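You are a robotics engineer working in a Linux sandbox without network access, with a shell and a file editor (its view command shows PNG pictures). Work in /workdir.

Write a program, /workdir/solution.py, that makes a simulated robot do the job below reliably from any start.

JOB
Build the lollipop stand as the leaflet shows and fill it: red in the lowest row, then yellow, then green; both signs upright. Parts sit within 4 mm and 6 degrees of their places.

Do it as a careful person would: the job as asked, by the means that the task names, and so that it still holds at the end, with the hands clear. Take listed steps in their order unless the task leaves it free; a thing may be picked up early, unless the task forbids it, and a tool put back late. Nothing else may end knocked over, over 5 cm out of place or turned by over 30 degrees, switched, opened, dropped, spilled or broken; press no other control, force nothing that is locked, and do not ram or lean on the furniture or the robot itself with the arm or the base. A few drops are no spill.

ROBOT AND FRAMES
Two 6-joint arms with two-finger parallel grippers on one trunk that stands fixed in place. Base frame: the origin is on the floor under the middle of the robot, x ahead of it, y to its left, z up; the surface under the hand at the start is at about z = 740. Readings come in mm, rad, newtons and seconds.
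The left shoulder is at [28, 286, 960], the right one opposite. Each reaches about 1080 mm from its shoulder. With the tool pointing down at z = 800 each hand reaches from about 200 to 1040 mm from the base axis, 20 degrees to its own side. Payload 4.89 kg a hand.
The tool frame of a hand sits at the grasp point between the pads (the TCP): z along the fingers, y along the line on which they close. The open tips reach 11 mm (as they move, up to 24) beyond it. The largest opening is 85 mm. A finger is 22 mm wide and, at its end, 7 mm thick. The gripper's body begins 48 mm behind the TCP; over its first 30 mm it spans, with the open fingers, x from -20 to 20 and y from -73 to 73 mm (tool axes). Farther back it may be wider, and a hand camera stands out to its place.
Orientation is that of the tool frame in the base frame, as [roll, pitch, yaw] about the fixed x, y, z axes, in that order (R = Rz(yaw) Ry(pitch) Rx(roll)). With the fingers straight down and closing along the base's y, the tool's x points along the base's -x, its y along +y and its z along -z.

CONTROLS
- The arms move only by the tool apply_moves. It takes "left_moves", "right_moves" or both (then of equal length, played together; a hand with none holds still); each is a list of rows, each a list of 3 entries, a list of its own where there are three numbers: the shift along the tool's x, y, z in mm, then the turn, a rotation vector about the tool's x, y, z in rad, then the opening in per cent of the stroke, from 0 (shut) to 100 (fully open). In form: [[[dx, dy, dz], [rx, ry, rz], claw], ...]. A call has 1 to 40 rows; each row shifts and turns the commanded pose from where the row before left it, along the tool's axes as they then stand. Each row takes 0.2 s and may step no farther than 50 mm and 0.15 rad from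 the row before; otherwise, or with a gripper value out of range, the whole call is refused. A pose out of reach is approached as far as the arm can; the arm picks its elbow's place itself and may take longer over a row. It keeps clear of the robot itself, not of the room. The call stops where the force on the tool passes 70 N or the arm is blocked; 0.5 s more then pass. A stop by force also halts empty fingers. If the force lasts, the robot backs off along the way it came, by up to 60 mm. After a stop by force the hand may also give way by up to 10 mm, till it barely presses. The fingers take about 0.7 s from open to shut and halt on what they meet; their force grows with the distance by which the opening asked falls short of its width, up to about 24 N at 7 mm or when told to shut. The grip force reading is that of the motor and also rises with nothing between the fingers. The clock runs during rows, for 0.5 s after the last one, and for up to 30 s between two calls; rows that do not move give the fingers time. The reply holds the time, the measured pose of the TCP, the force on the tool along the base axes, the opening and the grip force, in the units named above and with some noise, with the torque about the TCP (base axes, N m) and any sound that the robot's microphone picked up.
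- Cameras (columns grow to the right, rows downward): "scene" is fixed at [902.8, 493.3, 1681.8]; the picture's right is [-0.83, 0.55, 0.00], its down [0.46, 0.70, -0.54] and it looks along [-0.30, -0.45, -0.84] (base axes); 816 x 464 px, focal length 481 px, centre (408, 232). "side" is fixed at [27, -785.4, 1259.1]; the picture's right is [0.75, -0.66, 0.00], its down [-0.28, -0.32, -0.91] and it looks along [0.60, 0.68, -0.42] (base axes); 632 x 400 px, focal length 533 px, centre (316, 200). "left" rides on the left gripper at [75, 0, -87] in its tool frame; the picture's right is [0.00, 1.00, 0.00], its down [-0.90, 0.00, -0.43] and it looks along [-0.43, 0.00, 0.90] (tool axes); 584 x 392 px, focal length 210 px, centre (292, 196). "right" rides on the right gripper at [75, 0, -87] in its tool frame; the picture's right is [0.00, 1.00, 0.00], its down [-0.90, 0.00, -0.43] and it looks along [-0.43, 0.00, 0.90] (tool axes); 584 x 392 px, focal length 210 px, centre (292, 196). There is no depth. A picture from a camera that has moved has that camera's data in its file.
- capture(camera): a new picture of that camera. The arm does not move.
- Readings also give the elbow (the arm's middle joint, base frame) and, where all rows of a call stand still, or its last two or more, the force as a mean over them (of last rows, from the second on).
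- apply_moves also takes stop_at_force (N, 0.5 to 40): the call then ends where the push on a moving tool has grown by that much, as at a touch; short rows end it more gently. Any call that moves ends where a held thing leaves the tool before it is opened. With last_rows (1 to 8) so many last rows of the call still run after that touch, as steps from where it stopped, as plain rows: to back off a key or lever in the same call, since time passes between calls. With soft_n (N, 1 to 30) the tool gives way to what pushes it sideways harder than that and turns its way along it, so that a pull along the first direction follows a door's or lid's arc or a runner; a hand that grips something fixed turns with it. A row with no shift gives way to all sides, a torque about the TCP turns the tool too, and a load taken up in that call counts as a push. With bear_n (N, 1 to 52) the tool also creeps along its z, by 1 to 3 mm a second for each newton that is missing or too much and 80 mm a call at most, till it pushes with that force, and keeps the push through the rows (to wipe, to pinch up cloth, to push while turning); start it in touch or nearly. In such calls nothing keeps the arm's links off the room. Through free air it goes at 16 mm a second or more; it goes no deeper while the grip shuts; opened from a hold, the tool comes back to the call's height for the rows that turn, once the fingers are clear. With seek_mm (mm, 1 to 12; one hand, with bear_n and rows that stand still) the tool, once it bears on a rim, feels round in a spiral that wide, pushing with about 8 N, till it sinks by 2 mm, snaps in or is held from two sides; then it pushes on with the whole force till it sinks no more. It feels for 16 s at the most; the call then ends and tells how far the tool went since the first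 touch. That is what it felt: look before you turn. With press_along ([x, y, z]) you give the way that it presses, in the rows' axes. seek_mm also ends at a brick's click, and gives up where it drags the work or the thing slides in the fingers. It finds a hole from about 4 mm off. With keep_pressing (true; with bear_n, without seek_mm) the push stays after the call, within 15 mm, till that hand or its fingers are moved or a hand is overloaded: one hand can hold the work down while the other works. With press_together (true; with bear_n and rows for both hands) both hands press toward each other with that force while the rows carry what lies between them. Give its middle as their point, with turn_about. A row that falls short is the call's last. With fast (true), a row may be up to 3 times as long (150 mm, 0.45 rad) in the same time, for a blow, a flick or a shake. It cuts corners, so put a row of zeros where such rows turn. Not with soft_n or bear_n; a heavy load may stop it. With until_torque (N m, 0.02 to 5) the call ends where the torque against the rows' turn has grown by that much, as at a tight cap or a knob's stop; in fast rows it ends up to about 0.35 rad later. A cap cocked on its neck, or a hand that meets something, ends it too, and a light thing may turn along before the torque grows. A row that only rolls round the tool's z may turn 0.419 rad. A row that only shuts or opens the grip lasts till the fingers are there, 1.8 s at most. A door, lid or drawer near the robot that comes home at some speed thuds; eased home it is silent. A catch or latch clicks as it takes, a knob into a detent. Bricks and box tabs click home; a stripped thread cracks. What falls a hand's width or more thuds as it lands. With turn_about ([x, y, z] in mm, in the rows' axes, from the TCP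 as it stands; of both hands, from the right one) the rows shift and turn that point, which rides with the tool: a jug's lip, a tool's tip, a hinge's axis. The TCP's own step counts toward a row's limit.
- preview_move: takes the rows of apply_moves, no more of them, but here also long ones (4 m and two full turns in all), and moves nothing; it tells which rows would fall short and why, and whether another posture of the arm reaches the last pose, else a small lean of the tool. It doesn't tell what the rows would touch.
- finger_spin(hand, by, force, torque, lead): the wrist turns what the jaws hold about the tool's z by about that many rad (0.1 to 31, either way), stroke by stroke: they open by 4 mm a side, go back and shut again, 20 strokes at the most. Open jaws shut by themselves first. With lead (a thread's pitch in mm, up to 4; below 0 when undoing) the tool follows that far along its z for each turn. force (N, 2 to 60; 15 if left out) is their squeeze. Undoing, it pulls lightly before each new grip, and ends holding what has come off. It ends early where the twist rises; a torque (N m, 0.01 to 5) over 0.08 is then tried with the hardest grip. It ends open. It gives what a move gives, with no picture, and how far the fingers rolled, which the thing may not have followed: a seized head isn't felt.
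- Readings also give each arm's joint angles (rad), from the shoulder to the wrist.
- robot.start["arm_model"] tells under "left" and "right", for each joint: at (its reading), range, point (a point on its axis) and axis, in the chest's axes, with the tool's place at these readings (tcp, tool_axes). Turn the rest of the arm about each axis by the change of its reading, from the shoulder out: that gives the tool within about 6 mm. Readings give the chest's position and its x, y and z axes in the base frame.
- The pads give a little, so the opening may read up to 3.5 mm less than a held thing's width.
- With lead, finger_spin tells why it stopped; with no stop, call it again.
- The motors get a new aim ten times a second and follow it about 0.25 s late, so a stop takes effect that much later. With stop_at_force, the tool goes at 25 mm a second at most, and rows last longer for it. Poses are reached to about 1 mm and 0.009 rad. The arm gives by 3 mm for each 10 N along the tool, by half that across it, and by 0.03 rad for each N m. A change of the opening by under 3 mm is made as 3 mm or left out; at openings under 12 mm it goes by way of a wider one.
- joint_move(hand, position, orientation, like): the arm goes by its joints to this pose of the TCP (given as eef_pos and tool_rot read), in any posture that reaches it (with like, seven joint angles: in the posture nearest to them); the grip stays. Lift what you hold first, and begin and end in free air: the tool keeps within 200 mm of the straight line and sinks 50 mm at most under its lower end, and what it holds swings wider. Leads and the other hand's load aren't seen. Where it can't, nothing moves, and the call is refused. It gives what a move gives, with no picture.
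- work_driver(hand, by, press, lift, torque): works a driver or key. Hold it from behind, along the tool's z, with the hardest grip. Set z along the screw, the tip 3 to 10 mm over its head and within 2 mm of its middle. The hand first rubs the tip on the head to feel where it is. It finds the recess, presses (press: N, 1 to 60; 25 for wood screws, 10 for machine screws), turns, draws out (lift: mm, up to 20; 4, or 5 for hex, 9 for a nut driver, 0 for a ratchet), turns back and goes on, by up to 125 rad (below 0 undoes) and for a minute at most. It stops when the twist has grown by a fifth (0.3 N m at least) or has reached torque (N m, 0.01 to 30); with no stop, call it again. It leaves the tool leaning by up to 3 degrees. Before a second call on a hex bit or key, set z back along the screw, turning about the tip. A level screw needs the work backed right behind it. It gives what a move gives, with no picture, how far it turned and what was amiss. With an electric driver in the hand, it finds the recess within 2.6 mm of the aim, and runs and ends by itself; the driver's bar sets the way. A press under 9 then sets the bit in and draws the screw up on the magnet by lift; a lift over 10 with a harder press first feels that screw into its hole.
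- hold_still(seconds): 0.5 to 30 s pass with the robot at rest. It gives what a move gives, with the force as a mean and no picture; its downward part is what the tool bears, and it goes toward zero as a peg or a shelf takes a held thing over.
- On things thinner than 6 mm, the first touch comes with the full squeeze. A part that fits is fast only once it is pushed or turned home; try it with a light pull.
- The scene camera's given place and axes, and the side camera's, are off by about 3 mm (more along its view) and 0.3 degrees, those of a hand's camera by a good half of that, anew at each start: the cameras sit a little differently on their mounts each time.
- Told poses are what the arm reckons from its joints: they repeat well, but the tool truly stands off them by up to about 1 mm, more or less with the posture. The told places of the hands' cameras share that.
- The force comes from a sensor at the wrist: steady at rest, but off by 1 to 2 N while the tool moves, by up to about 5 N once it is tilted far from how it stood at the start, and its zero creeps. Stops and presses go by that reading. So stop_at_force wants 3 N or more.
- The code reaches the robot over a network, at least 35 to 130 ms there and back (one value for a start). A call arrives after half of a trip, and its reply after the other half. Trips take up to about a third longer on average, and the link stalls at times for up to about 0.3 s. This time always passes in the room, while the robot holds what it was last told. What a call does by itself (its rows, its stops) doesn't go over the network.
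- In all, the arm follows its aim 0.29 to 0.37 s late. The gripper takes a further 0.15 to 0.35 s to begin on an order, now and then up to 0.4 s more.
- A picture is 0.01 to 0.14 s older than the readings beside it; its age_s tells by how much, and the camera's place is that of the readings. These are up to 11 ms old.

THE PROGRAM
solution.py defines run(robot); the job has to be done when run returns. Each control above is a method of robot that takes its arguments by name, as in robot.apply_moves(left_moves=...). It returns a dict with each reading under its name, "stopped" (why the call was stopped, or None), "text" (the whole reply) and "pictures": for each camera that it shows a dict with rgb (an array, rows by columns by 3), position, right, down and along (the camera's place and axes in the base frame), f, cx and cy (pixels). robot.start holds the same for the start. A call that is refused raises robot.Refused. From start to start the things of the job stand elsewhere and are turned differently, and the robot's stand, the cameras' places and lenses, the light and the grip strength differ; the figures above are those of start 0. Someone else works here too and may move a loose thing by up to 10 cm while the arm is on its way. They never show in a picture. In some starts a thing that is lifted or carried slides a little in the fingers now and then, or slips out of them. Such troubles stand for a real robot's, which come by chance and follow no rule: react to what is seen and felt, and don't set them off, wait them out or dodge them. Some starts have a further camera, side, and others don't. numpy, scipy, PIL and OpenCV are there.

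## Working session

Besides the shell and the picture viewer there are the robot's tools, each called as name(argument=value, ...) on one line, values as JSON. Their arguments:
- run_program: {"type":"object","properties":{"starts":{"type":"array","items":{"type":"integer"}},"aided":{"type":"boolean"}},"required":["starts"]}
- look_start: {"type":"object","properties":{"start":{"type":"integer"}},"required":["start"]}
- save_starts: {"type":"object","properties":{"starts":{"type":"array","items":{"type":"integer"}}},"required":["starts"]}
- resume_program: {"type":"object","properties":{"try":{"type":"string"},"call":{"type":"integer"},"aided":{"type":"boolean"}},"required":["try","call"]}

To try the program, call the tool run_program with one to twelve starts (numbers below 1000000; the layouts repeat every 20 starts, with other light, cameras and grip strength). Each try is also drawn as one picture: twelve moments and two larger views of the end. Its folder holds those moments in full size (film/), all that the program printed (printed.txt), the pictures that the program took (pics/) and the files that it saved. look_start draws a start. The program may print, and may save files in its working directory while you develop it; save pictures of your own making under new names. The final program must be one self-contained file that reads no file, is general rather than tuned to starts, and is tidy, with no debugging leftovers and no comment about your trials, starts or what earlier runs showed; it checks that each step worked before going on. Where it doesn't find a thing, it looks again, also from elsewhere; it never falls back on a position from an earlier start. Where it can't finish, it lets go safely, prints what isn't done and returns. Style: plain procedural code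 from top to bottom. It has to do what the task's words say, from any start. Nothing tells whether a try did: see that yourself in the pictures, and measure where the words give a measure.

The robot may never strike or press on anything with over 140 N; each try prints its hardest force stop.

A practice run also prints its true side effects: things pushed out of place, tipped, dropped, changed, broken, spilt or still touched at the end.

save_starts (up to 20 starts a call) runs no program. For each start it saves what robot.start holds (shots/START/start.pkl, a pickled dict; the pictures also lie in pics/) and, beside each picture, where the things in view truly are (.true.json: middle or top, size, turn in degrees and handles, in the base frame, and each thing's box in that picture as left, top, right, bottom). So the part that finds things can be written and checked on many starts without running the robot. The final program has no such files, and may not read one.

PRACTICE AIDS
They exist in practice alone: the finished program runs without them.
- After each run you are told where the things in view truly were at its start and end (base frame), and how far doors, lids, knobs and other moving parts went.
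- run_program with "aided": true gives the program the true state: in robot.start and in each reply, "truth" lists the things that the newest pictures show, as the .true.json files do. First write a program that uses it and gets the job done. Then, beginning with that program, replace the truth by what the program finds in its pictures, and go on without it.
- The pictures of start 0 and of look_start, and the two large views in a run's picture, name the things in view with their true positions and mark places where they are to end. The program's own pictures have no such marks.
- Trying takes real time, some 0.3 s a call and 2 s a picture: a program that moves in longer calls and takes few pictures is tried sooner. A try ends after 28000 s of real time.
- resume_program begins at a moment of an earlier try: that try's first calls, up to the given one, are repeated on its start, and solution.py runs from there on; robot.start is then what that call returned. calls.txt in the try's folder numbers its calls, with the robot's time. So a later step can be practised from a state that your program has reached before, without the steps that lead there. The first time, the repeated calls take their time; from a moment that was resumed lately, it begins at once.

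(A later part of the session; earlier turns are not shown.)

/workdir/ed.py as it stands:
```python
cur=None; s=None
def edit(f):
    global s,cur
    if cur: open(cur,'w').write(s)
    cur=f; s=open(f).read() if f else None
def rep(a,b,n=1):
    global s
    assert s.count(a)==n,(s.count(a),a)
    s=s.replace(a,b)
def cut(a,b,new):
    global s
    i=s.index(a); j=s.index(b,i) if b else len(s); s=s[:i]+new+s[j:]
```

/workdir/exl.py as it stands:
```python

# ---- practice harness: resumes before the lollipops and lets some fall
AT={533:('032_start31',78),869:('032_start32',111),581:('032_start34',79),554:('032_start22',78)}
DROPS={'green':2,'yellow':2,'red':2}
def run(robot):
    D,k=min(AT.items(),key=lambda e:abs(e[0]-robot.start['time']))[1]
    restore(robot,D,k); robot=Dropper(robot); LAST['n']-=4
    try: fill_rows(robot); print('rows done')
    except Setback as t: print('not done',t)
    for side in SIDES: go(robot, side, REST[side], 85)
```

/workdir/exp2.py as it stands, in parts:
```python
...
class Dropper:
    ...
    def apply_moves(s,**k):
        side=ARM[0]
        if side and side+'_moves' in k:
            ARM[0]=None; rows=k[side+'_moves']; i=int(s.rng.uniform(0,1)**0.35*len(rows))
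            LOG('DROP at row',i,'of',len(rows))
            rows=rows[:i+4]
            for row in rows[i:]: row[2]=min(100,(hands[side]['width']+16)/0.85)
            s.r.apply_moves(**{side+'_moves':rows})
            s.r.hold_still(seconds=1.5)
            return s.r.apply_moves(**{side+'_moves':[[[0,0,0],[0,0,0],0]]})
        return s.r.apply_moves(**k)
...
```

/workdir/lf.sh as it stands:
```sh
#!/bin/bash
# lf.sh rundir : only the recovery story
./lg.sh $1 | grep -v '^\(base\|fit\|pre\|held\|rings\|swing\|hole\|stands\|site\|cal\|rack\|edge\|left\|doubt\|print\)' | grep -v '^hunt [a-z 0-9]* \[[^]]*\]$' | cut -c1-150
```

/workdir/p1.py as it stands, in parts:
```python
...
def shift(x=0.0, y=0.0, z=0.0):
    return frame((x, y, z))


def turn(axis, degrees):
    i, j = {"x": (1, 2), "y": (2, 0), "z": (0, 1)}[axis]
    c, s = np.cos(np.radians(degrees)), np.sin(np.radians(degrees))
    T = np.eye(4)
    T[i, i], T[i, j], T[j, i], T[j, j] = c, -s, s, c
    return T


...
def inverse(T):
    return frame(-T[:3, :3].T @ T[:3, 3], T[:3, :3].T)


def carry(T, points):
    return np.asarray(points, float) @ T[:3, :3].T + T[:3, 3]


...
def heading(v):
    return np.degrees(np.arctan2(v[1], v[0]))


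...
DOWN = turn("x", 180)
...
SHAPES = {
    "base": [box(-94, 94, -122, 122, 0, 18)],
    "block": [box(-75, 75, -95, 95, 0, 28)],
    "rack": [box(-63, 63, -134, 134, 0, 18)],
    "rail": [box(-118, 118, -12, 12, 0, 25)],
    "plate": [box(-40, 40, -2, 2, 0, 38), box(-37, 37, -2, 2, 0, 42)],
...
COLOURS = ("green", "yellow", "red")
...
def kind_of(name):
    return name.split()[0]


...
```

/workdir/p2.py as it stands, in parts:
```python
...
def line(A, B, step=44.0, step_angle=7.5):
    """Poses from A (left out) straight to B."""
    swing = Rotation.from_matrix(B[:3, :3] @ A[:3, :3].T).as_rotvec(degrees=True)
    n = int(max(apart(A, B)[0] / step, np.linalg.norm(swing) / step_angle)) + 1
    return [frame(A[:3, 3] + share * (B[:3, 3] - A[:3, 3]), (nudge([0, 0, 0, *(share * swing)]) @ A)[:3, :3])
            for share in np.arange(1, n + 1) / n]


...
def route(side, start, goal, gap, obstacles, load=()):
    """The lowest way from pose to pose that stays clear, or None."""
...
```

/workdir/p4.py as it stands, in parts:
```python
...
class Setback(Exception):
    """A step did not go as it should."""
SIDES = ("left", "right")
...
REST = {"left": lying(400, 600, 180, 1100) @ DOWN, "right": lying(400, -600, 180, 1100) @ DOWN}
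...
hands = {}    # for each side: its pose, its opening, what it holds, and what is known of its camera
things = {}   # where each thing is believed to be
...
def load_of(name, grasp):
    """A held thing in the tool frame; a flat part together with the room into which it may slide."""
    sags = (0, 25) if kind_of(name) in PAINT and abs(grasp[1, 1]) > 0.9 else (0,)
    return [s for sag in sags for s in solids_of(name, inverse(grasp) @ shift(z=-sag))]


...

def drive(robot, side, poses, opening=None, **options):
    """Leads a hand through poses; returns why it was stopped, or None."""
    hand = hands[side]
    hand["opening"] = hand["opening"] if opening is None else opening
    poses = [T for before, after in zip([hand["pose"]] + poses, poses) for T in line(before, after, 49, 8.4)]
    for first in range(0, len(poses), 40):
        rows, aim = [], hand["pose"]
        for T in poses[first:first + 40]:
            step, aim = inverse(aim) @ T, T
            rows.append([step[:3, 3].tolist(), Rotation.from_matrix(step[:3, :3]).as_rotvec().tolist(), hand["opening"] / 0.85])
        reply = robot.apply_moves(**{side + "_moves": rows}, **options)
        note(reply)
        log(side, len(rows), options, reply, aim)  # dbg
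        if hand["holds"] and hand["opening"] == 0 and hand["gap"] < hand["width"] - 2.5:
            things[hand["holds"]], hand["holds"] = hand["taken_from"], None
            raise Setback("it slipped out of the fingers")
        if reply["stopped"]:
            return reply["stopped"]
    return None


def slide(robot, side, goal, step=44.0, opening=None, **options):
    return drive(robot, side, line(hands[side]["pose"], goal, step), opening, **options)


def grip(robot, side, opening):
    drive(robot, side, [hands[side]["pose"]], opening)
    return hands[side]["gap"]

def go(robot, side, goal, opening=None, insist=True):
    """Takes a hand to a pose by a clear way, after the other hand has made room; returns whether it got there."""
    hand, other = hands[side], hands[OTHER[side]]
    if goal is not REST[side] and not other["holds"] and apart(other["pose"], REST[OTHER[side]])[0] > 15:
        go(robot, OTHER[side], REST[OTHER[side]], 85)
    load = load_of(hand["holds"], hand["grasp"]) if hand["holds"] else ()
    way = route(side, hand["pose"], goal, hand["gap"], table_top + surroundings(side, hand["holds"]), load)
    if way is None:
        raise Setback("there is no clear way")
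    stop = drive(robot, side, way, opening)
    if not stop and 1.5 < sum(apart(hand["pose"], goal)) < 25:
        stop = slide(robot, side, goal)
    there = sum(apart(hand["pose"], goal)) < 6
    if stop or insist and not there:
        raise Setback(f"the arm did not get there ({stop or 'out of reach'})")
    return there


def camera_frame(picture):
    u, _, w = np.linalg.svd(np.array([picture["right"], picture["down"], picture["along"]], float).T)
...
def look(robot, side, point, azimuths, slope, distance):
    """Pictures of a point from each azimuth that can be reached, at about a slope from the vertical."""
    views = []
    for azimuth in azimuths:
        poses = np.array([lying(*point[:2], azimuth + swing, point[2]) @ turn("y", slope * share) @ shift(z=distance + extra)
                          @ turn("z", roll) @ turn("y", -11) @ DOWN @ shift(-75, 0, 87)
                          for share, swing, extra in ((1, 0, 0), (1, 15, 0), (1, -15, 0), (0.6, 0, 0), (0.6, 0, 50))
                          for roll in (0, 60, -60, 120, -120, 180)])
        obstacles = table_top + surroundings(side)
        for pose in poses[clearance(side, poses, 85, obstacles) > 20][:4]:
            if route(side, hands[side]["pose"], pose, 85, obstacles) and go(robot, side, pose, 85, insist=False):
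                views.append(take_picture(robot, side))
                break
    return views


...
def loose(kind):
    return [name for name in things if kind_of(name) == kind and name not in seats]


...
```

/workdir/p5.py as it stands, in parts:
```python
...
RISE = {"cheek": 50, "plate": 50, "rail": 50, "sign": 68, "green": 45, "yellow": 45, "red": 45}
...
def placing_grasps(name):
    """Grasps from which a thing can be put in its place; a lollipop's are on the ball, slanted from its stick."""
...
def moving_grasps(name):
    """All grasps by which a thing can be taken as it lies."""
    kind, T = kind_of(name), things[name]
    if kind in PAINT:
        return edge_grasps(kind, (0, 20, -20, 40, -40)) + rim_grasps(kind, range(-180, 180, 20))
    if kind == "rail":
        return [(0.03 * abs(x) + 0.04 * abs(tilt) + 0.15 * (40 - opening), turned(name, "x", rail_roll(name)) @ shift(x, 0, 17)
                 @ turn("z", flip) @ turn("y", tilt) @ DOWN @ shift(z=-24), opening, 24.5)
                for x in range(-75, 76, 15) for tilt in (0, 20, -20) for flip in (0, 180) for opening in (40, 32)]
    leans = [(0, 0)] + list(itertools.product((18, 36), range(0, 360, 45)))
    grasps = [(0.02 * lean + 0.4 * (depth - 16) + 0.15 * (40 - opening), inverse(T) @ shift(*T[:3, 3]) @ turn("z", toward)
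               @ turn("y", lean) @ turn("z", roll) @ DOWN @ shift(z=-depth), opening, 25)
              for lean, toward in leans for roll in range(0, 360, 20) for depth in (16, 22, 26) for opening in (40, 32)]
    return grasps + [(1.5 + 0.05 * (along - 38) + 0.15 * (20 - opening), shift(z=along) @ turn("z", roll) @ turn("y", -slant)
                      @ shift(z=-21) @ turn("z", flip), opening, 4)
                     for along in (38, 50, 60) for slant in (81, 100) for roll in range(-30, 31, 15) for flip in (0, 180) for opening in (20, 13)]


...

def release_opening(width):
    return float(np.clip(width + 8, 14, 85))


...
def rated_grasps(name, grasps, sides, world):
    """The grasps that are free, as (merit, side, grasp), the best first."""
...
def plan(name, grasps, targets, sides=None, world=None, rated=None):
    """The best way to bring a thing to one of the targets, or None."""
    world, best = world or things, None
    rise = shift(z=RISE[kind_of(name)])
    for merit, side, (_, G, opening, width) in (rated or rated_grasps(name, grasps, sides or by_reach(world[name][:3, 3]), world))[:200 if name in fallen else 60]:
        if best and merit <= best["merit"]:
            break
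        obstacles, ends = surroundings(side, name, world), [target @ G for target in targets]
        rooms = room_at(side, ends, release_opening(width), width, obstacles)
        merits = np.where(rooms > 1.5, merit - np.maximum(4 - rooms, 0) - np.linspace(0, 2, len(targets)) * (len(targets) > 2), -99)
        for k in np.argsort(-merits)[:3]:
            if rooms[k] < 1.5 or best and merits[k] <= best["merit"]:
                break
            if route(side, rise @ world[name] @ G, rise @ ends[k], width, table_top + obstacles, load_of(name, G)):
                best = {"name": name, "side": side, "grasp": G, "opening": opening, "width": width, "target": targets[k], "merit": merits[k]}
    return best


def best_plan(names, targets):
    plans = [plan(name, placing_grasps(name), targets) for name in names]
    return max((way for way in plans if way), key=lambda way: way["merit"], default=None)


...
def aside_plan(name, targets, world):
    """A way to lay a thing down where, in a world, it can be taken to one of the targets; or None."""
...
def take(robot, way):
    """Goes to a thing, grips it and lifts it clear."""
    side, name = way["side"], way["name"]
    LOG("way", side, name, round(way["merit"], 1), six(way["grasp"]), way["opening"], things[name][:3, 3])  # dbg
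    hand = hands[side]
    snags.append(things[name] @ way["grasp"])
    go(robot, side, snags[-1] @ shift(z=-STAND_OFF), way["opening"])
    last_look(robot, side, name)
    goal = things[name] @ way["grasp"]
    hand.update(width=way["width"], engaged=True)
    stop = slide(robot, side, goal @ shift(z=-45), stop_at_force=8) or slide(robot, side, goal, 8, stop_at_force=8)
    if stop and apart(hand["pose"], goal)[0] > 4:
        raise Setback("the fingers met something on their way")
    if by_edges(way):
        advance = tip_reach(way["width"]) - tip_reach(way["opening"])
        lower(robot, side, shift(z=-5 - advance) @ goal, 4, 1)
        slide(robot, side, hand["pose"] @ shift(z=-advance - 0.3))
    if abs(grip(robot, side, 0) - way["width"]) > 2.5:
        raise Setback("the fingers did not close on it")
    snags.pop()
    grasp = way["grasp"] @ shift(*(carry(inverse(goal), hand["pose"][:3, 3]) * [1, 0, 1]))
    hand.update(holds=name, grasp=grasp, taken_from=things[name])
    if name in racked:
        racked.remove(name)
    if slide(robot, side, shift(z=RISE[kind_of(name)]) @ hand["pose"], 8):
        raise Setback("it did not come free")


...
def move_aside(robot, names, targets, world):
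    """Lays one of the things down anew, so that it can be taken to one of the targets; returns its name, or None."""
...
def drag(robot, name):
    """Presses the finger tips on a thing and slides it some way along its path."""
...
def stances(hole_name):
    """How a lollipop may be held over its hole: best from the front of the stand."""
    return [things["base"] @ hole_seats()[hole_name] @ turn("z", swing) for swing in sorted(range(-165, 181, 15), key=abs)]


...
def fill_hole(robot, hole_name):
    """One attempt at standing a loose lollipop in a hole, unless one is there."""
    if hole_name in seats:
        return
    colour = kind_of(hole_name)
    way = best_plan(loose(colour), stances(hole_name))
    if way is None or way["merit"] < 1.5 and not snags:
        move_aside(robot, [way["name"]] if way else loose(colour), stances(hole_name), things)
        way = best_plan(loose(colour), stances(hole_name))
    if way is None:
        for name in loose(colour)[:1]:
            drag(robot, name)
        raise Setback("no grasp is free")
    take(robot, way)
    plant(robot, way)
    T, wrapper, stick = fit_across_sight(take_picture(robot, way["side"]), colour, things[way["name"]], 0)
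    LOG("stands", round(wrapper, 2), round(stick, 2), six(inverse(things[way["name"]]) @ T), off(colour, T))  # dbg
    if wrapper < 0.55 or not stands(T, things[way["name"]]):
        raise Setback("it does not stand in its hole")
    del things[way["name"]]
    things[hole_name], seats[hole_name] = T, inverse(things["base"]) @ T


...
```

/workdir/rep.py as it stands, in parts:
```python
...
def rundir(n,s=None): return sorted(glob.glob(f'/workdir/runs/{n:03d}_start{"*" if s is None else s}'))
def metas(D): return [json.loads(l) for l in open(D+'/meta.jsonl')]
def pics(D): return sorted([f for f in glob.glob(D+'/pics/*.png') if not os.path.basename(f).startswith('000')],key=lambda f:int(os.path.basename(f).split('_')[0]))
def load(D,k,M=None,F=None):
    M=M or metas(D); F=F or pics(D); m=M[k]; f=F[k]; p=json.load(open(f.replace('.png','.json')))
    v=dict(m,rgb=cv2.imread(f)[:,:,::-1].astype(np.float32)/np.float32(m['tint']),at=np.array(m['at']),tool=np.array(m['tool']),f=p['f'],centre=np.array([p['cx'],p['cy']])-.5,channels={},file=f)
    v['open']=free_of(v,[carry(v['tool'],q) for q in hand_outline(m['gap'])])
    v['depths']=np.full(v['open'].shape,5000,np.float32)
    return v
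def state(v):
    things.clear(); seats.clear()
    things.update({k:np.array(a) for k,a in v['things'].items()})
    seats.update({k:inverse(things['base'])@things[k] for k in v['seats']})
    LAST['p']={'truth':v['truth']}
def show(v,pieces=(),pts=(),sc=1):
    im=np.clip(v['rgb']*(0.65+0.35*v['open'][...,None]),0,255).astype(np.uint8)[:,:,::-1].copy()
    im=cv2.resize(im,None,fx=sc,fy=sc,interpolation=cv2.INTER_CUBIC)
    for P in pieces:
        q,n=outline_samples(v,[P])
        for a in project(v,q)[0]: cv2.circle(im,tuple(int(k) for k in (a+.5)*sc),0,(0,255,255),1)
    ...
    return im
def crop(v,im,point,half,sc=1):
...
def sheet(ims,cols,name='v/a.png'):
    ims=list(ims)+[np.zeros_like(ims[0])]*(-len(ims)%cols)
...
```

View /workdir/v/a.png

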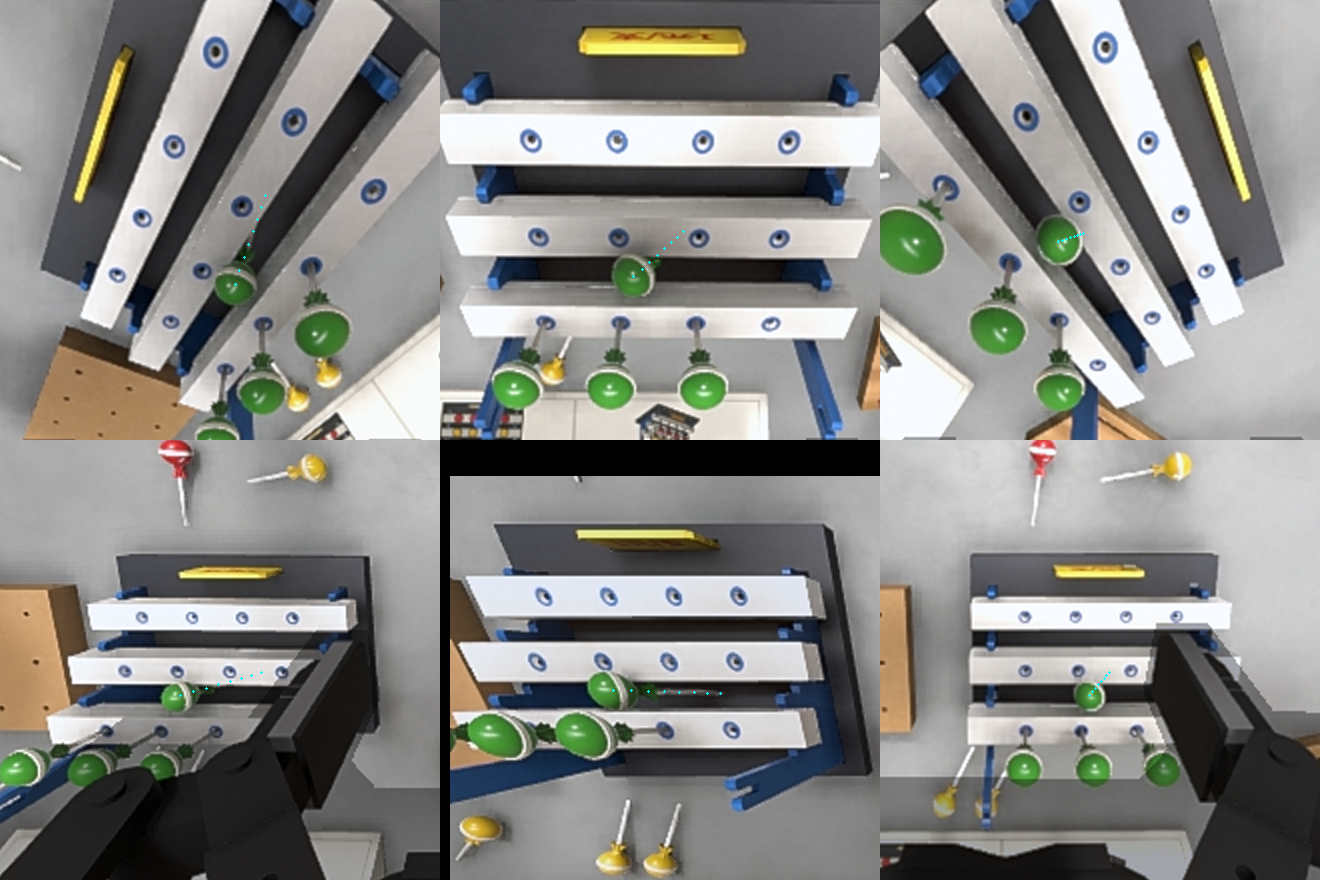

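```bash
cd /workdir; cat > t8.py <<'EOF'
exec(open('rep.py').read())
D=rundir(34,34)[0]; M=metas(D); F=pics(D)[-len(M):]
for side in SIDES: hands[side]={"opening":85.0,"holds":None,"width":0.0,"engaged":False,"pose":REST[side],"gap":85}
done=set()
for k,m in enumerate(M):
    state(m)
    S=[n for n in loose('green') if things[n][2,3]>800 and abs(things[n][0,3]-616)<5]
    if S and len(seats) not in done and not m['holds']:
        done.add(len(seats)); n=S[0]; t=time.time()
        for nm,g in (('placing',placing_grasps(n)),('moving',moving_grasps(n))):
            r=rated_grasps(n,g,SIDES,things); print(len(seats),nm,len(r),[(round(x[0],1),x[1],(things[n]@x[2][1])[:3,2].round(2).tolist(),x[2][2]) for x in r[:3]])
            w=plan(n,g,stances('green lollipop 4')); print('  plan',w and w['merit'],time.time()-t)
        w=aside_plan(n,stances('green lollipop 4'),things); print('  aside',w and w['merit'],time.time()-t)
EOF
python t8.py
```

```text
7 placing 0 []
  plan None 0.3125624656677246
7 moving 8 [(np.float64(-1.9), 'left', [0.59, -0.0, -0.81], 40), (np.float64(-1.9), 'left', [0.59, -0.0, -0.81], 40), (np.float64(-2.4), 'right', [0.59, -0.0, -0.81], 40)]
  plan -1.9150740221063913 1.8543205261230469
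  aside -2.7722168792492483 2.989004611968994
8 placing 0 []
  plan None 0.29647135734558105
8 moving 24 [(np.float64(-0.4), 'left', [0.59, -0.0, -0.81], 40), (np.float64(-0.4), 'left', [0.59, -0.0, -0.81], 40), (np.float64(-0.9), 'right', [0.59, -0.0, -0.81], 40)]
  plan None 14.017300128936768
  aside None 180.8621666431427
9 placing 0 []
  plan None 0.3063852787017822
9 moving 24 [(np.float64(-0.9), 'left', [0.59, -0.0, -0.81], 40), (np.float64(-0.9), 'left', [0.59, -0.0, -0.81], 40), (np.float64(-1.4), 'right', [0.59, -0.0, -0.81], 40)]
  plan None 14.01016879081726
  aside None 183.20075035095215
```

```bash
cd /workdir; grep -B8 'did not close' runs/033_start31/log.txt | cut -c1-200
```

```text
way right red 4 0.6 [ 23.2   6.1 -10.  -49.7 -59.5  94.9] 40 [709.7 -83.4 753.4]
   .755 r t1617 n18  at[ 671.9 -122.2  830.9] err[-0.3 -1.8  1.5 -0.4 -0.3 -0.1] F[-0.7, 1.0, 0.0] gap40.4  
   .756 r t1618 n1  at[ 669.4 -123.   830.6] err[-0.3  0.5  0.4  0.3 -0.   0. ] F[-1.1, 1.3, -0.1] gap40.4  
   #757 picture 133 last_look<take
pre 0.92 0.81 [-0.  -0.9  0.1 -0.6  0.  -0. ] truth[-0.8 -0.2  0.8]t100
   .758 r t1620 n1 {'stop_at_force': 8} at[ 679.1 -112.1  810.7] err[ 0.   0.6 -0.3 -0.3  0.2 -0.1] F[-1.9, 0.9, 0.2] gap40.4  
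   .759 r t1622 n6 {'stop_at_force': 8} at[698.8 -93.7 774.6] err[ 0.4 -0.2 -0.2  0.2  0.  -0.1] F[-1.1, 0.3, 0.5] gap40.4  
   .760 r t1624 n1  at[698.9 -93.6 775.4] err[-0.3 -0.5 -0.6  0.1  0.   0. ] F[-0.7, 1.3, 2.6] gap21.1  
!!!!! red lollipop 4 the fingers did not close on it
--
   .787 l t1677 n1  at[ 401.   600.1 1099.9] err[-1.   0.1  0.1 -0.   0.3 -0.1] F[0.1, -0.7, -0.7] gap85.2  
   .788 r t1682 n15  at[ 719.8 -137.4  833.1] err[ 1.1  1.8 -2.8 -0.3 -0.1 -0.2] F[-1.0, 1.6, 0.1] gap40.4  
   .789 r t1684 n1  at[ 716.9 -136.5  829.4] err[-0.3 -1.1  0.7  0.   0.2 -0. ] F[-0.9, 1.2, 0.3] gap40.4  
   #790 picture 143 last_look<take
pre 0.94 0.91 [-0.1 -0.2 -1.  -0.6 -0.   0. ] truth[-1.1 -0.4  0.8]t81
   .791 r t1686 n1 {'stop_at_force': 8} at[ 717.4 -122.   809.5] err[-0.3  0.9  0.4  0.1  0.3 -0.1] F[-0.8, 0.5, -0.1] gap40.4  
   .792 r t1688 n6 {'stop_at_force': 8} at[717.2 -96.  774.2] err[ 0.1  0.4 -0.7 -0.1 -0.5  0.3] F[-1.0, 1.2, -0.8] gap40.4  
   .793 r t1690 n1  at[719.2 -99.6 781.9] err[ 1.6  2.1 -8.3 -0.5  0.2 -0.2] F[0.0, -7.0, 15.4] gap0.0  
!!!!! red lollipop 4 the fingers did not close on it
```

```bash
cd /workdir; python - <<'EOF'
exec(open('ed.py').read())
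edit('p5.py')
rep('''def release_opening(width):''','''def on_stand(T):
    """Whether a frame's origin is over the base."""
    return (np.abs(carry(inverse(things["base"]), T[:3, 3])[:2]) < SHAPES["base"][0][7, :2]).all()


def lift_from(name, T):
    """The straight lift that frees a thing where it lies."""
    return shift(z=110 if kind_of(name) in COLOURS and on_stand(T) else RISE[kind_of(name)])


def release_opening(width):''')
rep('''    rise = shift(z=RISE[kind_of(name)])
''','''    lift, rise = lift_from(name, world[name]), shift(z=RISE[kind_of(name)])
''')
rep('''route(side, rise @ world[name] @ G,''','''route(side, lift @ world[name] @ G,''')
rep('''    if slide(robot, side, shift(z=RISE[kind_of(name)]) @ hand["pose"], 8):''','''    if slide(robot, side, lift_from(name, things[name]) @ hand["pose"], 8):''')
rep('''    """One attempt at standing a loose lollipop in a hole, unless one is there."""
    if hole_name in seats:
        return
    colour = kind_of(hole_name)
    way = best_plan(loose(colour), stances(hole_name))
    if way is None or way["merit"] < 1.5 and not snags:
        move_aside(robot, [way["name"]] if way else loose(colour), stances(hole_name), things)
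        way = best_plan(loose(colour), stances(hole_name))
''','''    """One attempt at standing a loose lollipop in a hole, unless one is there; one that has fallen on the stand goes first."""
    if hole_name in seats:
        return
    colour = kind_of(hole_name)
    names = [name for name in loose(colour) if on_stand(things[name])] or loose(colour)
    way = best_plan(names, stances(hole_name))
    if way is None or way["merit"] < 1.5 and not snags:
        move_aside(robot, [way["name"]] if way else names, stances(hole_name), things)
        way = best_plan(loose(colour), stances(hole_name))
''')
edit(None)
EOF
python t8.py | cut -c1-100;  ./build.sh p1.py p2.py p3.py dbg.py p4.py p5.py exp2.py res.py exl.py; sed -i 's/s.rng.uniform(0,1)\*\*0.35/s.rng.uniform(0,1)**0.12/' solution.py
```

```text
7 placing 0 []
  plan None 0.31427645683288574
7 moving 8 [(np.float64(-1.9), 'left', [0.59, -0.0, -0.81], 40), (np.float64(-1.9), 'left', [0.59, -
  plan -1.9150740221063913 1.9574296474456787
  aside -2.7722168792492483 3.0795819759368896
8 placing 0 []
  plan None 0.2734649181365967
8 moving 24 [(np.float64(-0.4), 'left', [0.59, -0.0, -0.81], 40), (np.float64(-0.4), 'left', [0.59, 
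  plan -0.4342900658012934 2.030839681625366
  aside -1.2914329229441506 3.427241325378418
9 placing 0 []
  plan None 0.28954553604125977
9 moving 24 [(np.float64(-0.9), 'left', [0.59, -0.0, -0.81], 40), (np.float64(-0.9), 'left', [0.59, 
  plan None 14.007136106491089
  aside -1.7692637209484112 15.344183683395386
```

resume_program(try="032_start34", call=261, aided=true)

```text
start 34: the program ran to its end; ended at 1413 s after 289 calls; force stops 1, the hardest at 86 N; side effects: none; picture: runs/035_start34/film.png
truly, at the start (base frame, mm): stand base middle [600.0, -15.0, 749.0], turned -90.0 degrees; stepped cheek middle [746.0, 366.0, 826.0], turned -78.0 degrees; stepped cheek middle [701.0, 356.0, 826.0], turned -78.0 degrees; price plate middle [728.0, 234.0, 767.0], turned -78.0 degrees; pink sign middle [798.0, 336.0, 793.0], turned -78.0 degrees; white rail middle [345.0, 135.0, 752.0], turned -102.0 degrees; strawberry lollipop middle [664.0, -161.0, 748.0], turned -66.0 degrees; strawberry lollipop middle [436.0, -70.0, 748.0], turned -99.0 degrees; strawberry lollipop middle [423.0, -330.0, 748.0], turned -23.0 degrees; strawberry lollipop middle [720.0, -455.0, 748.0], turned 180.0 degrees; white rail middle [535.0, 268.0, 752.0], turned -70.0 degrees; lemon lollipop middle [761.0, -110.0, 748.0], turned 58.0 degrees; lemon lollipop middle [758.0, -157.0, 748.0], turned 61.0 degrees; lemon lollipop middle [590.0, -168.0, 748.0], turned -70.0 degrees; lemon lollipop middle [762.0, -311.0, 748.0], turned -145.0 degrees; white rail middle [625.0, 292.0, 752.0], turned -86.0 degrees
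truly, at the end (base frame, mm): stand base middle [625.0, -64.0, 749.0], turned -102.0 degrees; stepped cheek middle [656.0, 32.0, 826.0], turned -12.0 degrees; stepped cheek middle [614.0, -163.0, 826.0], turned -12.0 degrees; price plate middle [546.0, -46.0, 767.0], turned -102.0 degrees; pink sign middle [797.0, 336.0, 793.0], turned -78.0 degrees; white rail middle [666.0, -72.0, 832.0], turned -102.0 degrees; strawberry lollipop middle [644.0, -515.0, 748.0], turned -127.0 degrees; strawberry lollipop middle [436.0, -70.0, 748.0], turned -99.0 degrees; strawberry lollipop middle [423.0, -330.0, 748.0], turned -23.0 degrees; strawberry lollipop middle [720.0, -455.0, 748.0], turned 180.0 degrees; white rail middle [624.0, -63.0, 808.0], turned -102.0 degrees; lemon lollipop middle [761.0, -110.0, 748.0], turned 58.0 degrees; lemon lollipop middle [758.0, -157.0, 748.0], turned 61.0 degrees; lemon lollipop middle [426.0, 33.0, 748.0], turned -172.0 degrees; lemon lollipop middle [762.0, -311.0, 748.0], turned -145.0 degrees; white rail middle [584.0, -54.0, 784.0], turned -102.0 degrees
green lollipop 1: it slipped out of the fingers
green lollipop 1: the fingers did not close on it
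green lollipop 1: the fingers did not close on it
green lollipop 1: the fingers did not close on it
green lollipop 1: the fingers did not close on it
green lollipop 1: the fingers did not close on it
green lollipop 1: no grasp is free
green lollipop 1: the arm did not get there (stopped in row 18 (left hand): the force on the tool passed its limit at 86 N (the readings are from after the stop); the commanded pose is now the measured one)
not done green lollipop 1
```

resume_program(try="032_start22", call=247, aided=true)

```text
start 22: the program ran to its end; ended at 1755 s after 554 calls; force stops 0; side effects: none; picture: runs/036_start22/film.png
truly, at the start (base frame, mm): stand base middle [707.0, 101.0, 749.0], turned -87.0 degrees; stepped cheek middle [871.0, 426.0, 826.0], turned -91.0 degrees; stepped cheek middle [825.0, 427.0, 826.0], turned -91.0 degrees; price plate middle [824.0, 302.0, 767.0], turned -91.0 degrees; pink sign middle [915.0, 385.0, 793.0], turned -91.0 degrees; white rail middle [639.0, 395.0, 752.0], turned 86.0 degrees; strawberry lollipop middle [869.0, -273.0, 748.0], turned -37.0 degrees; strawberry lollipop middle [755.0, -69.0, 748.0], turned -74.0 degrees; strawberry lollipop middle [603.0, -378.0, 748.0], turned -144.0 degrees; strawberry lollipop middle [869.0, -198.0, 748.0], turned 128.0 degrees; white rail middle [753.0, 367.0, 752.0], turned 97.0 degrees; lemon lollipop middle [484.0, 52.0, 748.0], turned -15.0 degrees; lemon lollipop middle [862.0, 47.0, 748.0], turned 72.0 degrees; lemon lollipop middle [715.0, -404.0, 748.0], turned 112.0 degrees; lemon lollipop middle [730.0, -298.0, 764.0], turned -75.0 degrees; white rail middle [459.0, 419.0, 752.0], turned 59.0 degrees
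truly, at the end (base frame, mm): stand base middle [707.0, 101.0, 749.0], turned -87.0 degrees; stepped cheek middle [711.0, 201.0, 826.0], turned 3.0 degrees; stepped cheek middle [721.0, 1.0, 826.0], turned 3.0 degrees; price plate middle [626.0, 96.0, 767.0], turned -87.0 degrees; pink sign middle [915.0, 385.0, 793.0], turned -91.0 degrees; white rail middle [748.0, 102.0, 831.0], turned 93.0 degrees; strawberry lollipop middle [661.0, 122.0, 821.0], turned 76.0 degrees; strawberry lollipop middle [663.0, 77.0, 821.0], turned 77.0 degrees; strawberry lollipop middle [669.0, 27.0, 821.0], turned 47.0 degrees; strawberry lollipop middle [660.0, 169.0, 821.0], turned 80.0 degrees; white rail middle [706.0, 101.0, 807.0], turned 93.0 degrees; lemon lollipop middle [707.0, 34.0, 845.0], turned 107.0 degrees; lemon lollipop middle [704.0, 122.0, 845.0], turned 46.0 degrees; lemon lollipop middle [701.0, 170.0, 845.0], turned -14.0 degrees; lemon lollipop middle [705.0, 80.0, 845.0], turned -162.0 degrees; white rail middle [665.0, 98.0, 783.0], turned 93.0 degrees
green lollipop 1: it slipped out of the fingers
green lollipop 3: it slipped out of the fingers
green lollipop 4: no grasp is free
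yellow lollipop 1: it slipped out of the fingers
yellow lollipop 2: it slipped out of the fingers
red lollipop 1: it slipped out of the fingers
red lollipop 1: it slipped out of the fingers
rows done
```

resume_program(try="032_start32", call=400, aided=true)

```text
start 32: the program ran to its end; ended at 2227 s after 596 calls; force stops 0; side effects: none; picture: runs/037_start32/film.png
truly, at the start (base frame, mm): stand base middle [671.0, -80.0, 749.0], turned -179.0 degrees; stepped cheek middle [808.0, 235.0, 826.0], turned -88.0 degrees; stepped cheek middle [762.0, 233.0, 826.0], turned -88.0 degrees; price plate middle [767.0, 108.0, 767.0], turned -88.0 degrees; pink sign middle [854.0, 196.0, 793.0], turned -88.0 degrees; white rail middle [468.0, 130.0, 752.0], turned -80.0 degrees; strawberry lollipop middle [387.0, -154.0, 748.0], turned 178.0 degrees; strawberry lollipop middle [461.0, -38.0, 748.0], turned 98.0 degrees; strawberry lollipop middle [772.0, -344.0, 748.0], turned 170.0 degrees; strawberry lollipop middle [736.0, -350.0, 748.0], turned -176.0 degrees; white rail middle [544.0, 157.0, 752.0], turned -84.0 degrees; lemon lollipop middle [448.0, -346.0, 748.0], turned -78.0 degrees; lemon lollipop middle [705.0, -263.0, 748.0], turned -179.0 degrees; lemon lollipop middle [580.0, -577.0, 748.0], turned -159.0 degrees; lemon lollipop middle [753.0, -481.0, 748.0], turned -15.0 degrees; white rail middle [693.0, 168.0, 752.0], turned -87.0 degrees
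truly, at the end (base frame, mm): stand base middle [671.0, -79.0, 749.0], turned -179.0 degrees; stepped cheek middle [771.0, -87.0, 826.0], turned -89.0 degrees; stepped cheek middle [571.0, -89.0, 826.0], turned -89.0 degrees; price plate middle [670.0, 1.0, 767.0], turned -179.0 degrees; pink sign middle [854.0, 196.0, 793.0], turned -88.0 degrees; white rail middle [671.0, -78.0, 808.0], turned -179.0 degrees; strawberry lollipop middle [387.0, -154.0, 748.0], turned 178.0 degrees; strawberry lollipop middle [461.0, -38.0, 748.0], turned 98.0 degrees; strawberry lollipop middle [772.0, -344.0, 748.0], turned 170.0 degrees; strawberry lollipop middle [736.0, -350.0, 748.0], turned -176.0 degrees; white rail middle [671.0, -36.0, 784.0], turned -179.0 degrees; lemon lollipop middle [647.0, -76.0, 845.0], turned -104.0 degrees; lemon lollipop middle [693.0, -76.0, 845.0], turned 14.0 degrees; lemon lollipop middle [215.0, 37.0, 54.0], turned 1.0 degrees; lemon lollipop middle [601.0, -76.0, 845.0], turned 15.0 degrees; white rail middle [671.0, -120.0, 832.0], turned -179.0 degrees
green lollipop 1: it slipped out of the fingers
green lollipop 3: it slipped out of the fingers
yellow lollipop 1: it slipped out of the fingers
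yellow lollipop 2: it slipped out of the fingers
yellow lollipop 4: no grasp is free
yellow lollipop 4: no grasp is free
yellow lollipop 4: no grasp is free
yellow lollipop 4: no grasp is free
yellow lollipop 4: no grasp is free
yellow lollipop 4: no grasp is free
yellow lollipop 4: no grasp is free
yellow lollipop 4: no grasp is free
not done yellow lollipop 4
```

```bash
cd /workdir; ./lf.sh 035_start34; grep -B14 'did not get there' runs/035_start34/log.txt | cut -c1-200 | head -30; grep -B4 'did not close' runs/035_start34/log.txt | cut -c1-150 | head -32; cat > t8.py <<'EOF'
exec(open('rep.py').read())
D=rundir(35,34)[0]; M=metas(D); F=pics(D); print(len(M),len(F))
F=F[-len(M):]
ks=[k for k,m in enumerate(M) if 'last_look' in m['who']]
hs=[k for k,m in enumerate(M) if 'check_holes' in m['who']]
ims=[]
for k in ks[1:7]+hs[-5:]+[len(M)-1]:
    v=load(D,k,M,F); state(v)
    print(k,v['who'],[(n,things[n][:3,3],things[n][:3,2].round(2).tolist()) for n in loose('green') if on_stand(things[n])])
    im=show(v,pts=[p for n in loose('green') for p in carry(things[n],[(0,0,z) for z in range(0,72,10)])],sc=1.5)
    ims.append(crop(v,im,carry(things['base'],(0,0,60)),110,1.5))
sheet(ims,4)
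EOF
python t8.py
```

```text
===== green lollipop 1
way right green 3 6.9 [ 12.8   0.  -10.1   0.  -41.    0. ] 40 [ 465.1 -177.3  752.5]
DROP at row 11 of 13
!!!!! green lollipop 1 it slipped out of the fingers
way left green 4 -3.3 [ 10.3   2.  -23.8  10.2 -21.8 -27.6] 40 [616.1 -95.3 831.6]
!!!!! green lollipop 1 the fingers did not close on it
way right green 4 -3.7 [  -8.7    6.6  -23.6  -30.3   23.5 -174.2] 40 [616.1 -94.6 830.1]
!!!!! green lollipop 1 the fingers did not close on it
way right green 1 -6.0 [  9.9   1.  -24.    7.5 -21.3 -26.8] 40 [616.5 -94.9 831.4]
!!!!! green lollipop 1 the fingers did not close on it
way right green 1 -6.0 [ -6.6   6.3 -24.4  24.2 -14.5 151.9] 40 [616.6 -95.9 831.5]
!!!!! green lollipop 1 the fingers did not close on it
way left green 1 -9.7 [ -4.7   9.5 -23.7  20.5 -26.4 153.4] 40 [616.5 -94.3 831.2]
!!!!! green lollipop 1 the fingers did not close on it
drag green 1 left 0 18 17 [725.  114.6 752.8 -43.1 -84.  -41.9]
!!!!! green lollipop 1 no grasp is free
drag green 1 left 0 13 12 [ 925.   264.6  748.8 -107.4  -45.3  -94.7]
!!!!! green lollipop 1 the arm did not get there (stopped in row 18 (left hand): the force on the tool passed its limit at 86 N (the readings are from
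   #542 picture 97 look<find_lollipops
doubt green [616.8 -88.  831.3] [616.6 -87.5 830.7] [0.17, -0.01, -0.99] 0.97 0.39
yellow [ 745.  -287.5  753. ] [ 746.  -287.6  752.5] [0.53, -0.83, -0.15] 0.92 0.59
yellow [ 782.5 -122.5  753. ] [ 786.2 -125.5  752.5] [-0.87, 0.48, -0.13] 0.92 0.83
yellow [ 780. -170.  753.] [ 783.6 -172.2  752.5] [-0.88, 0.45, -0.13] 0.91 0.82
yellow [420.   57.5 753. ] [419.9  60.7 752.5] [0.18, -0.98, -0.13] 0.92 0.81
red [ 410.  -357.5  753. ] [ 410.2 -358.5  752.5] [0.41, 0.91, -0.08] 0.9 0.78
red [ 720. -425.  753.] [ 721.1 -427.7  752.5] [-0.05, -0.99, -0.11] 0.9 0.76
red [ 617.5 -497.5  753. ] [ 621.  -498.3  752.5] [0.77, -0.63, -0.11] 0.88 0.75
red [405.  -67.5 753. ] [405.4 -67.9 752.5] [0.98, -0.12, -0.13] 0.89 0.8
drag green 1 left 0 13 12 [ 925.   264.6  748.8 -107.4  -45.3  -94.7]
   .543 r t1400 n14  at[ 402.1 -600.5 1098.8] err[-2.1 -0.5  1.2 -0.4 -0.2 -0.2] F[0.6, -0.6, 0.3] gap85.1  
   .544 r t1401 n1  at[ 399.7 -600.  1099.9] err[ 0.3  0.   0.1  0.1  0.2 -0.2] F[0.7, -0.4, -0.1] gap85.1  
   .545 l t1406 n18  at[736.6  18.9 883.9] err[ 15.9   5.9 -57.4   0.5  -1.3  -0.2] F[0.3, 4.3, -1.8] gap0.0 stopped in row 18 (left hand): the force on the tool passed its limit at 86 N (the readings
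!!!!! green lollipop 1 the arm did not get there (stopped in row 18 (left hand): the force on the tool passed its limit at 86 N (the readings are from after the stop); the commanded pose is now the me
pre 0.9 -0.15 [-0.1 -1.2 -0.1  1.8  0.   0. ] 
   .305 l t691 n1 {'stop_at_force': 8} at[615.4 -96.4 902.1] err[-0.3  0.3  0.5  0.  -0.1  0. ] F[0.0, -0.3, 0.1] gap39.5  
   .306 l t694 n6 {'stop_at_force': 8} at[616.4 -95.1 857.5] err[ 0.1  0.2  0.1  0.  -0.1  0. ] F[-0.3, -0.3, 0.6] gap39.5  
   .307 l t696 n1  at[616.8 -96.3 866.1] err[ 0.5  1.  -8.6  0.2  0.7 -0. ] F[-2.0, 0.1, 15.6] gap0.0  
!!!!! green lollipop 1 the fingers did not close on it
--
pre 0.92 0.08 [ 1.5 -0.4  0.3  2.3  0.  -0. ] 
   .341 r t808 n1 {'stop_at_force': 8} at[575.7 -97.  886.9] err[ 0.5 -0.   0.3 -0.1  0.3 -0. ] F[0.2, -0.5, -1.7] gap40.0  
   .342 r t810 n6 {'stop_at_force': 8} at[602.  -95.3 851.7] err[-0.   0.  -0.7 -0.1 -0.4 -0.1] F[0.5, -0.8, -1.2] gap40.0  
   .343 r t812 n1  at[600.9 -95.1 853.5] err[-0.2  0.3 -2.1 -0.  -0.1 -0. ] F[-3.9, -1.6, 2.2] gap19.6  
!!!!! green lollipop 1 the fingers did not close on it
--
pre 0.9 -0.21 [-0.1  0.1 -0.   0.1 -0.   0. ] 
   .373 r t887 n1 {'stop_at_force': 8} at[617.1 -95.4 901.5] err[ 0.8  0.4  0.9 -0.1  0.2 -0.1] F[0.6, -0.5, 0.9] gap40.3  
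   .374 r t890 n6 {'stop_at_force': 8} at[616.2 -94.1 858.7] err[-0.2 -0.8 -1.3  0.1 -0.2 -0.2] F[0.2, -0.7, 0.9] gap40.3  
   .375 r t891 n1  at[617.  -93.7 865.7] err[ 0.8 -0.4 -7.   0.2  0.3 -0.1] F[-0.3, -0.6, 15.3] gap0.0  
!!!!! green lollipop 1 the fingers did not close on it
--
pre 0.94 0.02 [-0.3 -0.8 -0.1  4.6 -0.  -0. ] 
   .407 r t973 n1 {'stop_at_force': 8} at[ 572.1 -100.2  887.8] err[ 0.4 -0.3 -1.   0.3  0.   0.1] F[0.4, -1.6, -1.0] gap40.3  
   .408 r t975 n6 {'stop_at_force': 8} at[600.9 -95.9 850.9] err[ 0.5  0.8  1.   0.3 -0.1  0.1] F[0.5, -1.1, -0.9] gap40.3  
   .409 r t977 n1  at[599.7 -95.7 853.3] err[-0.5  0.4 -2.6 -0.1  0.  -0.1] F[-3.6, -1.0, 3.2] gap18.8  
!!!!! green lollipop 1 the fingers did not close on it
--
pre 0.94 -0.09 [ 0.7 -2.1  0.1  6.9 -0.  -0. ] 
   .440 l t1058 n1 {'stop_at_force': 8} at[ 573.1 -100.5  885.8] err[ 0.7 -0.1 -0.2  0.6 -0.1  0. ] F[-1.8, 0.2, 1.4] gap40.0  
   .441 l t1061 n6 {'stop_at_force': 8} at[602.4 -95.5 851.4] err[-0.4  0.1  0.2 -0.5  0.   0. ] F[-1.8, 0.5, 0.6] gap40.0  
   .442 l t1063 n1  at[600.9 -96.  853.9] err[-0.4 -0.2 -2.9  0.1  0.1  0. ] F[-6.1, 1.0, 4.5] gap19.3  
!!!!! green lollipop 1 the fingers did not close on it
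98 99
11 last_look<take [('green 4', array([616.1, -95.3, 831.6]), [0.31, -0.25, -0.92])]
25 last_look<take [('green 4', array([616.1, -94.6, 830.1]), [0.27, -0.26, -0.93])]
35 last_look<take [('green 1', array([616.5, -94.9, 831.4]), [0.32, -0.21, -0.92])]
45 last_look<take [('green 1', array([616.6, -95.9, 831.5]), [0.28, -0.11, -0.95])]
55 last_look<take [('green 1', array([616.5, -94.3, 831.2]), [0.29, -0.26, -0.92])]
63 look<check_holes [('green 1', array([618.2, -92.8, 831.2]), [0.34, -0.16, -0.93])]
64 look<check_holes [('green 1', array([618.2, -92.8, 831.2]), [0.34, -0.16, -0.93])]
83 look<check_holes [('green 4', array([616.6, -87.6, 830.8]), [0.16, 0.01, -0.99])]
84 look<check_holes [('green 4', array([616.6, -87.6, 830.8]), [0.16, 0.01, -0.99])]
85 look<check_holes [('green 4', array([616.6, -87.6, 830.8]), [0.16, 0.01, -0.99])]
97 look<find_lollipops [('green 4', array([616.6, -87.6, 830.8]), [0.16, 0.01, -0.99])]
```

View /workdir/v/a.png

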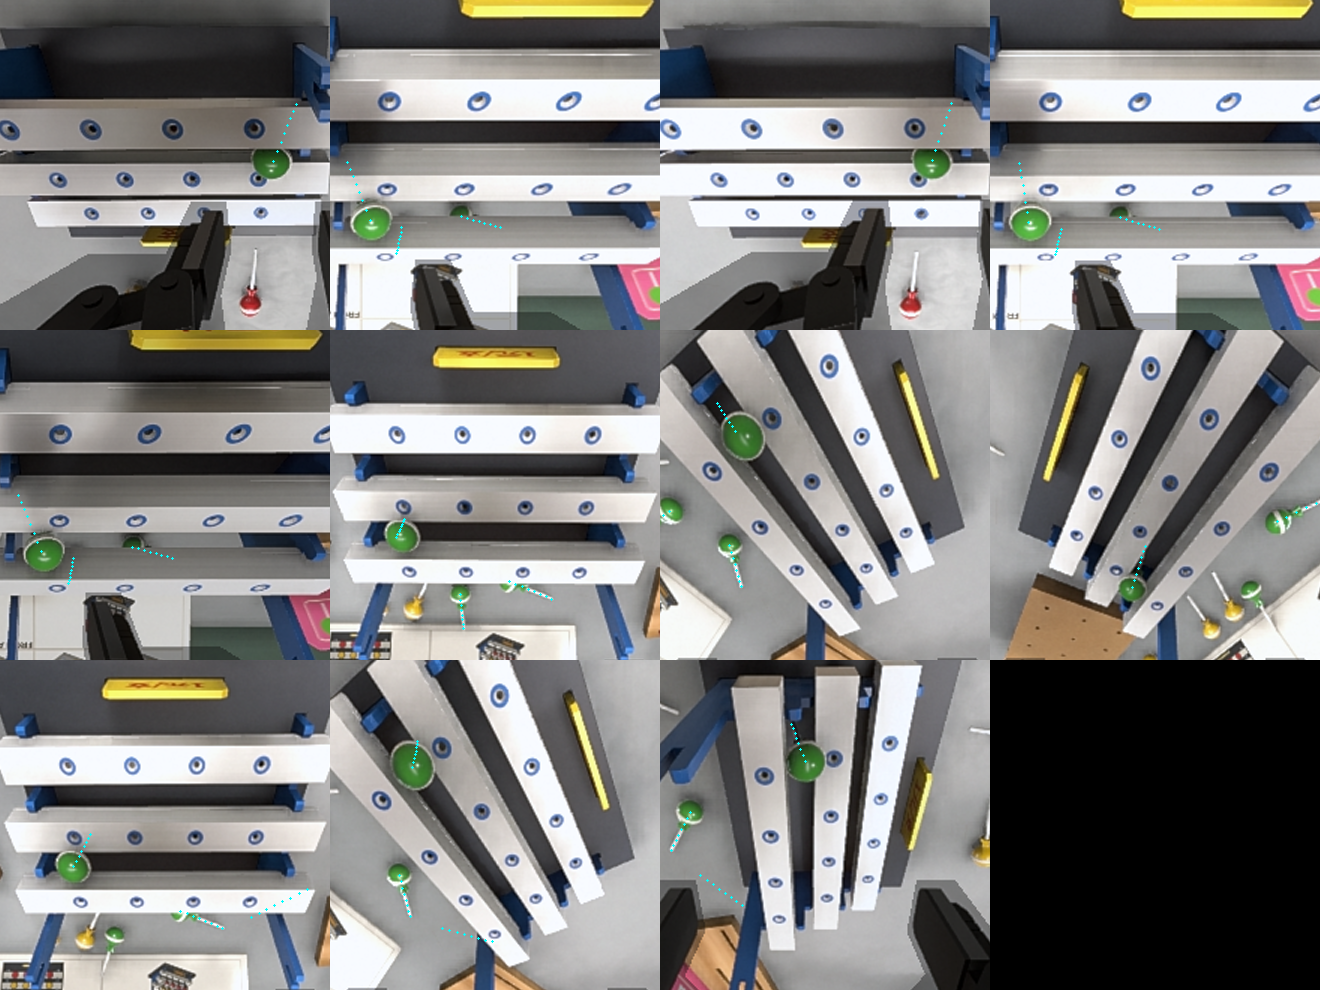

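```bash
cd /workdir; python - <<'EOF'
exec(open('ed.py').read())
edit('p4.py')
rep('''    """Takes a hand to a pose by a clear way, after the other hand has made room; returns whether it got there."""
''','''    """Takes a hand to a pose by a clear way, after the other hand has made room; returns whether it got there.

    The fingers narrow before the move and widen after it, so that the hand keeps the shape the way was checked for.
    """
''')
rep('''    load = load_of(hand["holds"], hand["grasp"]) if hand["holds"] else ()
''','''    if opening is not None and opening < hand["opening"]:
        grip(robot, side, opening)
    load = load_of(hand["holds"], hand["grasp"]) if hand["holds"] else ()
''')
rep('''    stop = drive(robot, side, way, opening)
''','''    stop = drive(robot, side, way)
''')
rep('''        raise Setback(f"the arm did not get there ({stop or 'out of reach'})")
    return there
''','''        raise Setback(f"the arm did not get there ({stop or 'out of reach'})")
    if there and opening is not None and opening > hand["opening"]:
        grip(robot, side, opening)
    return there
''')
rep('''route(side, hands[side]["pose"], pose, 85, obstacles)''','''route(side, hands[side]["pose"], pose, hands[side]["gap"], obstacles)''')
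rep('''def slide(robot, side, goal, step=44.0, opening=None, **options):
    return drive(robot, side, line(hands[side]["pose"], goal, step), opening, **options)


def grip(robot, side, opening):
    drive(robot, side, [hands[side]["pose"]], opening)
''','''def slide(robot, side, goal, step=44.0, **options):
    return drive(robot, side, line(hands[side]["pose"], goal, step), **options)


def grip(robot, side, opening):
    hands[side]["opening"] = opening
    drive(robot, side, [hands[side]["pose"]])
''')
rep('''def drive(robot, side, poses, opening=None, **options):''','''def drive(robot, side, poses, **options):''')
rep('''    hand["opening"] = hand["opening"] if opening is None else opening
''','')
edit('p5.py')
cut('''    leans = [(0, 0)] + list''','''    return grasps + [(1.5''','''    tight, upright = on_stand(T), inverse(T) @ shift(*T[:3, 3]) @ turn("z", heading(things["base"][:3, 0]))
    leans = [(0, 0)] + list(itertools.product((12, 24, 36, 48), range(0, 360, 30)) if tight else itertools.product((18, 36), range(0, 360, 45)))
    grasps = [(0.02 * lean + 0.4 * (depth - 16) + 0.15 * (40 - opening),
               upright @ turn("z", toward) @ turn("y", lean) @ turn("z", roll - toward) @ DOWN @ shift(z=-depth), opening, 25)
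              for lean, toward in leans for roll in range(0, 360, 15) for depth in (16, 20, 22.5) for opening in (40, 31)]
''')
rep('''    way = best_plan(names, stances(hole_name))
    if way is None or way''','''    if not names:
        raise Setback("no loose one is to be seen")
    way = best_plan(names, stances(hole_name))
    if way is None or way''')
rep('''        for name in loose(colour)[:1]:
            drag(robot, name)
''','''        if not on_stand(things[names[0]]):
            drag(robot, names[0])
''')
edit(None)
EOF
grep -n 'slide(.*opening\|drive(' p4.py p5.py | cut -c1-140; cat > t8.py <<'EOF'
exec(open('rep.py').read())
for side in SIDES: hands[side]={"opening":85.0,"holds":None,"width":0.0,"engaged":False,"pose":REST[side],"gap":85}
D=rundir(35,34)[0]; M=metas(D)
for k in (11,55,85):
    state(M[k]); n=[n for n in loose('green') if on_stand(things[n])][0]; t=time.time()
    g=moving_grasps(n); r=rated_grasps(n,g,SIDES,things); print(len(g),len(r),[(round(x[0],1),x[1],(things[n]@x[2][1])[:3,2].round(2).tolist(),x[2][2],np.linalg.norm(x[2][1][:3,3]).round()) for x in r[:3]],time.time()-t)
    w=aside_plan(n,stances('green lollipop 4'),things); print('  aside',w and w['merit'],time.time()-t)
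EOF
python t8.py
```

```text
p4.py:48:def drive(robot, side, poses, **options):
p4.py:69:    return drive(robot, side, line(hands[side]["pose"], goal, step), **options)
p4.py:74:    drive(robot, side, [hands[side]["pose"]])
p4.py:92:    stop = drive(robot, side, way)
p5.py:324:    drive(robot, side, [shift(z=height) @ pose for pose in stroke], bear_n=7, press_along=(-hand["pose"][2, :3]).tolist())
7176 16 [(np.float64(-2.1), 'left', [0.0, -0.21, -0.98], 40, np.float64(22.0)), (np.float64(-2.1), 'left', [0.0, -0.21, -0.98], 40, np.float64(22.0)), (np.float64(-2.1), 'left', [0.1, -0.18, -0.98], 40, np.float64(22.0))] 3.6524829864501953
  aside -2.742028600272926 10.14877462387085
7176 16 [(np.float64(-2.2), 'left', [0.0, -0.21, -0.98], 40, np.float64(23.0)), (np.float64(-2.2), 'left', [0.0, -0.21, -0.98], 40, np.float64(23.0)), (np.float64(-2.4), 'left', [0.1, -0.18, -0.98], 40, np.float64(23.0))] 3.3529880046844482
  aside -2.9055464386851333 8.611121892929077
7176 52 [(np.float64(-1.4), 'left', [0.0, -0.21, -0.98], 40, np.float64(20.0)), (np.float64(-1.4), 'left', [0.0, -0.21, -0.98], 40, np.float64(20.0)), (np.float64(-1.7), 'left', [0.18, -0.1, -0.98], 40, np.float64(23.0))] 3.355240821838379
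  aside None 20.669525861740112
```

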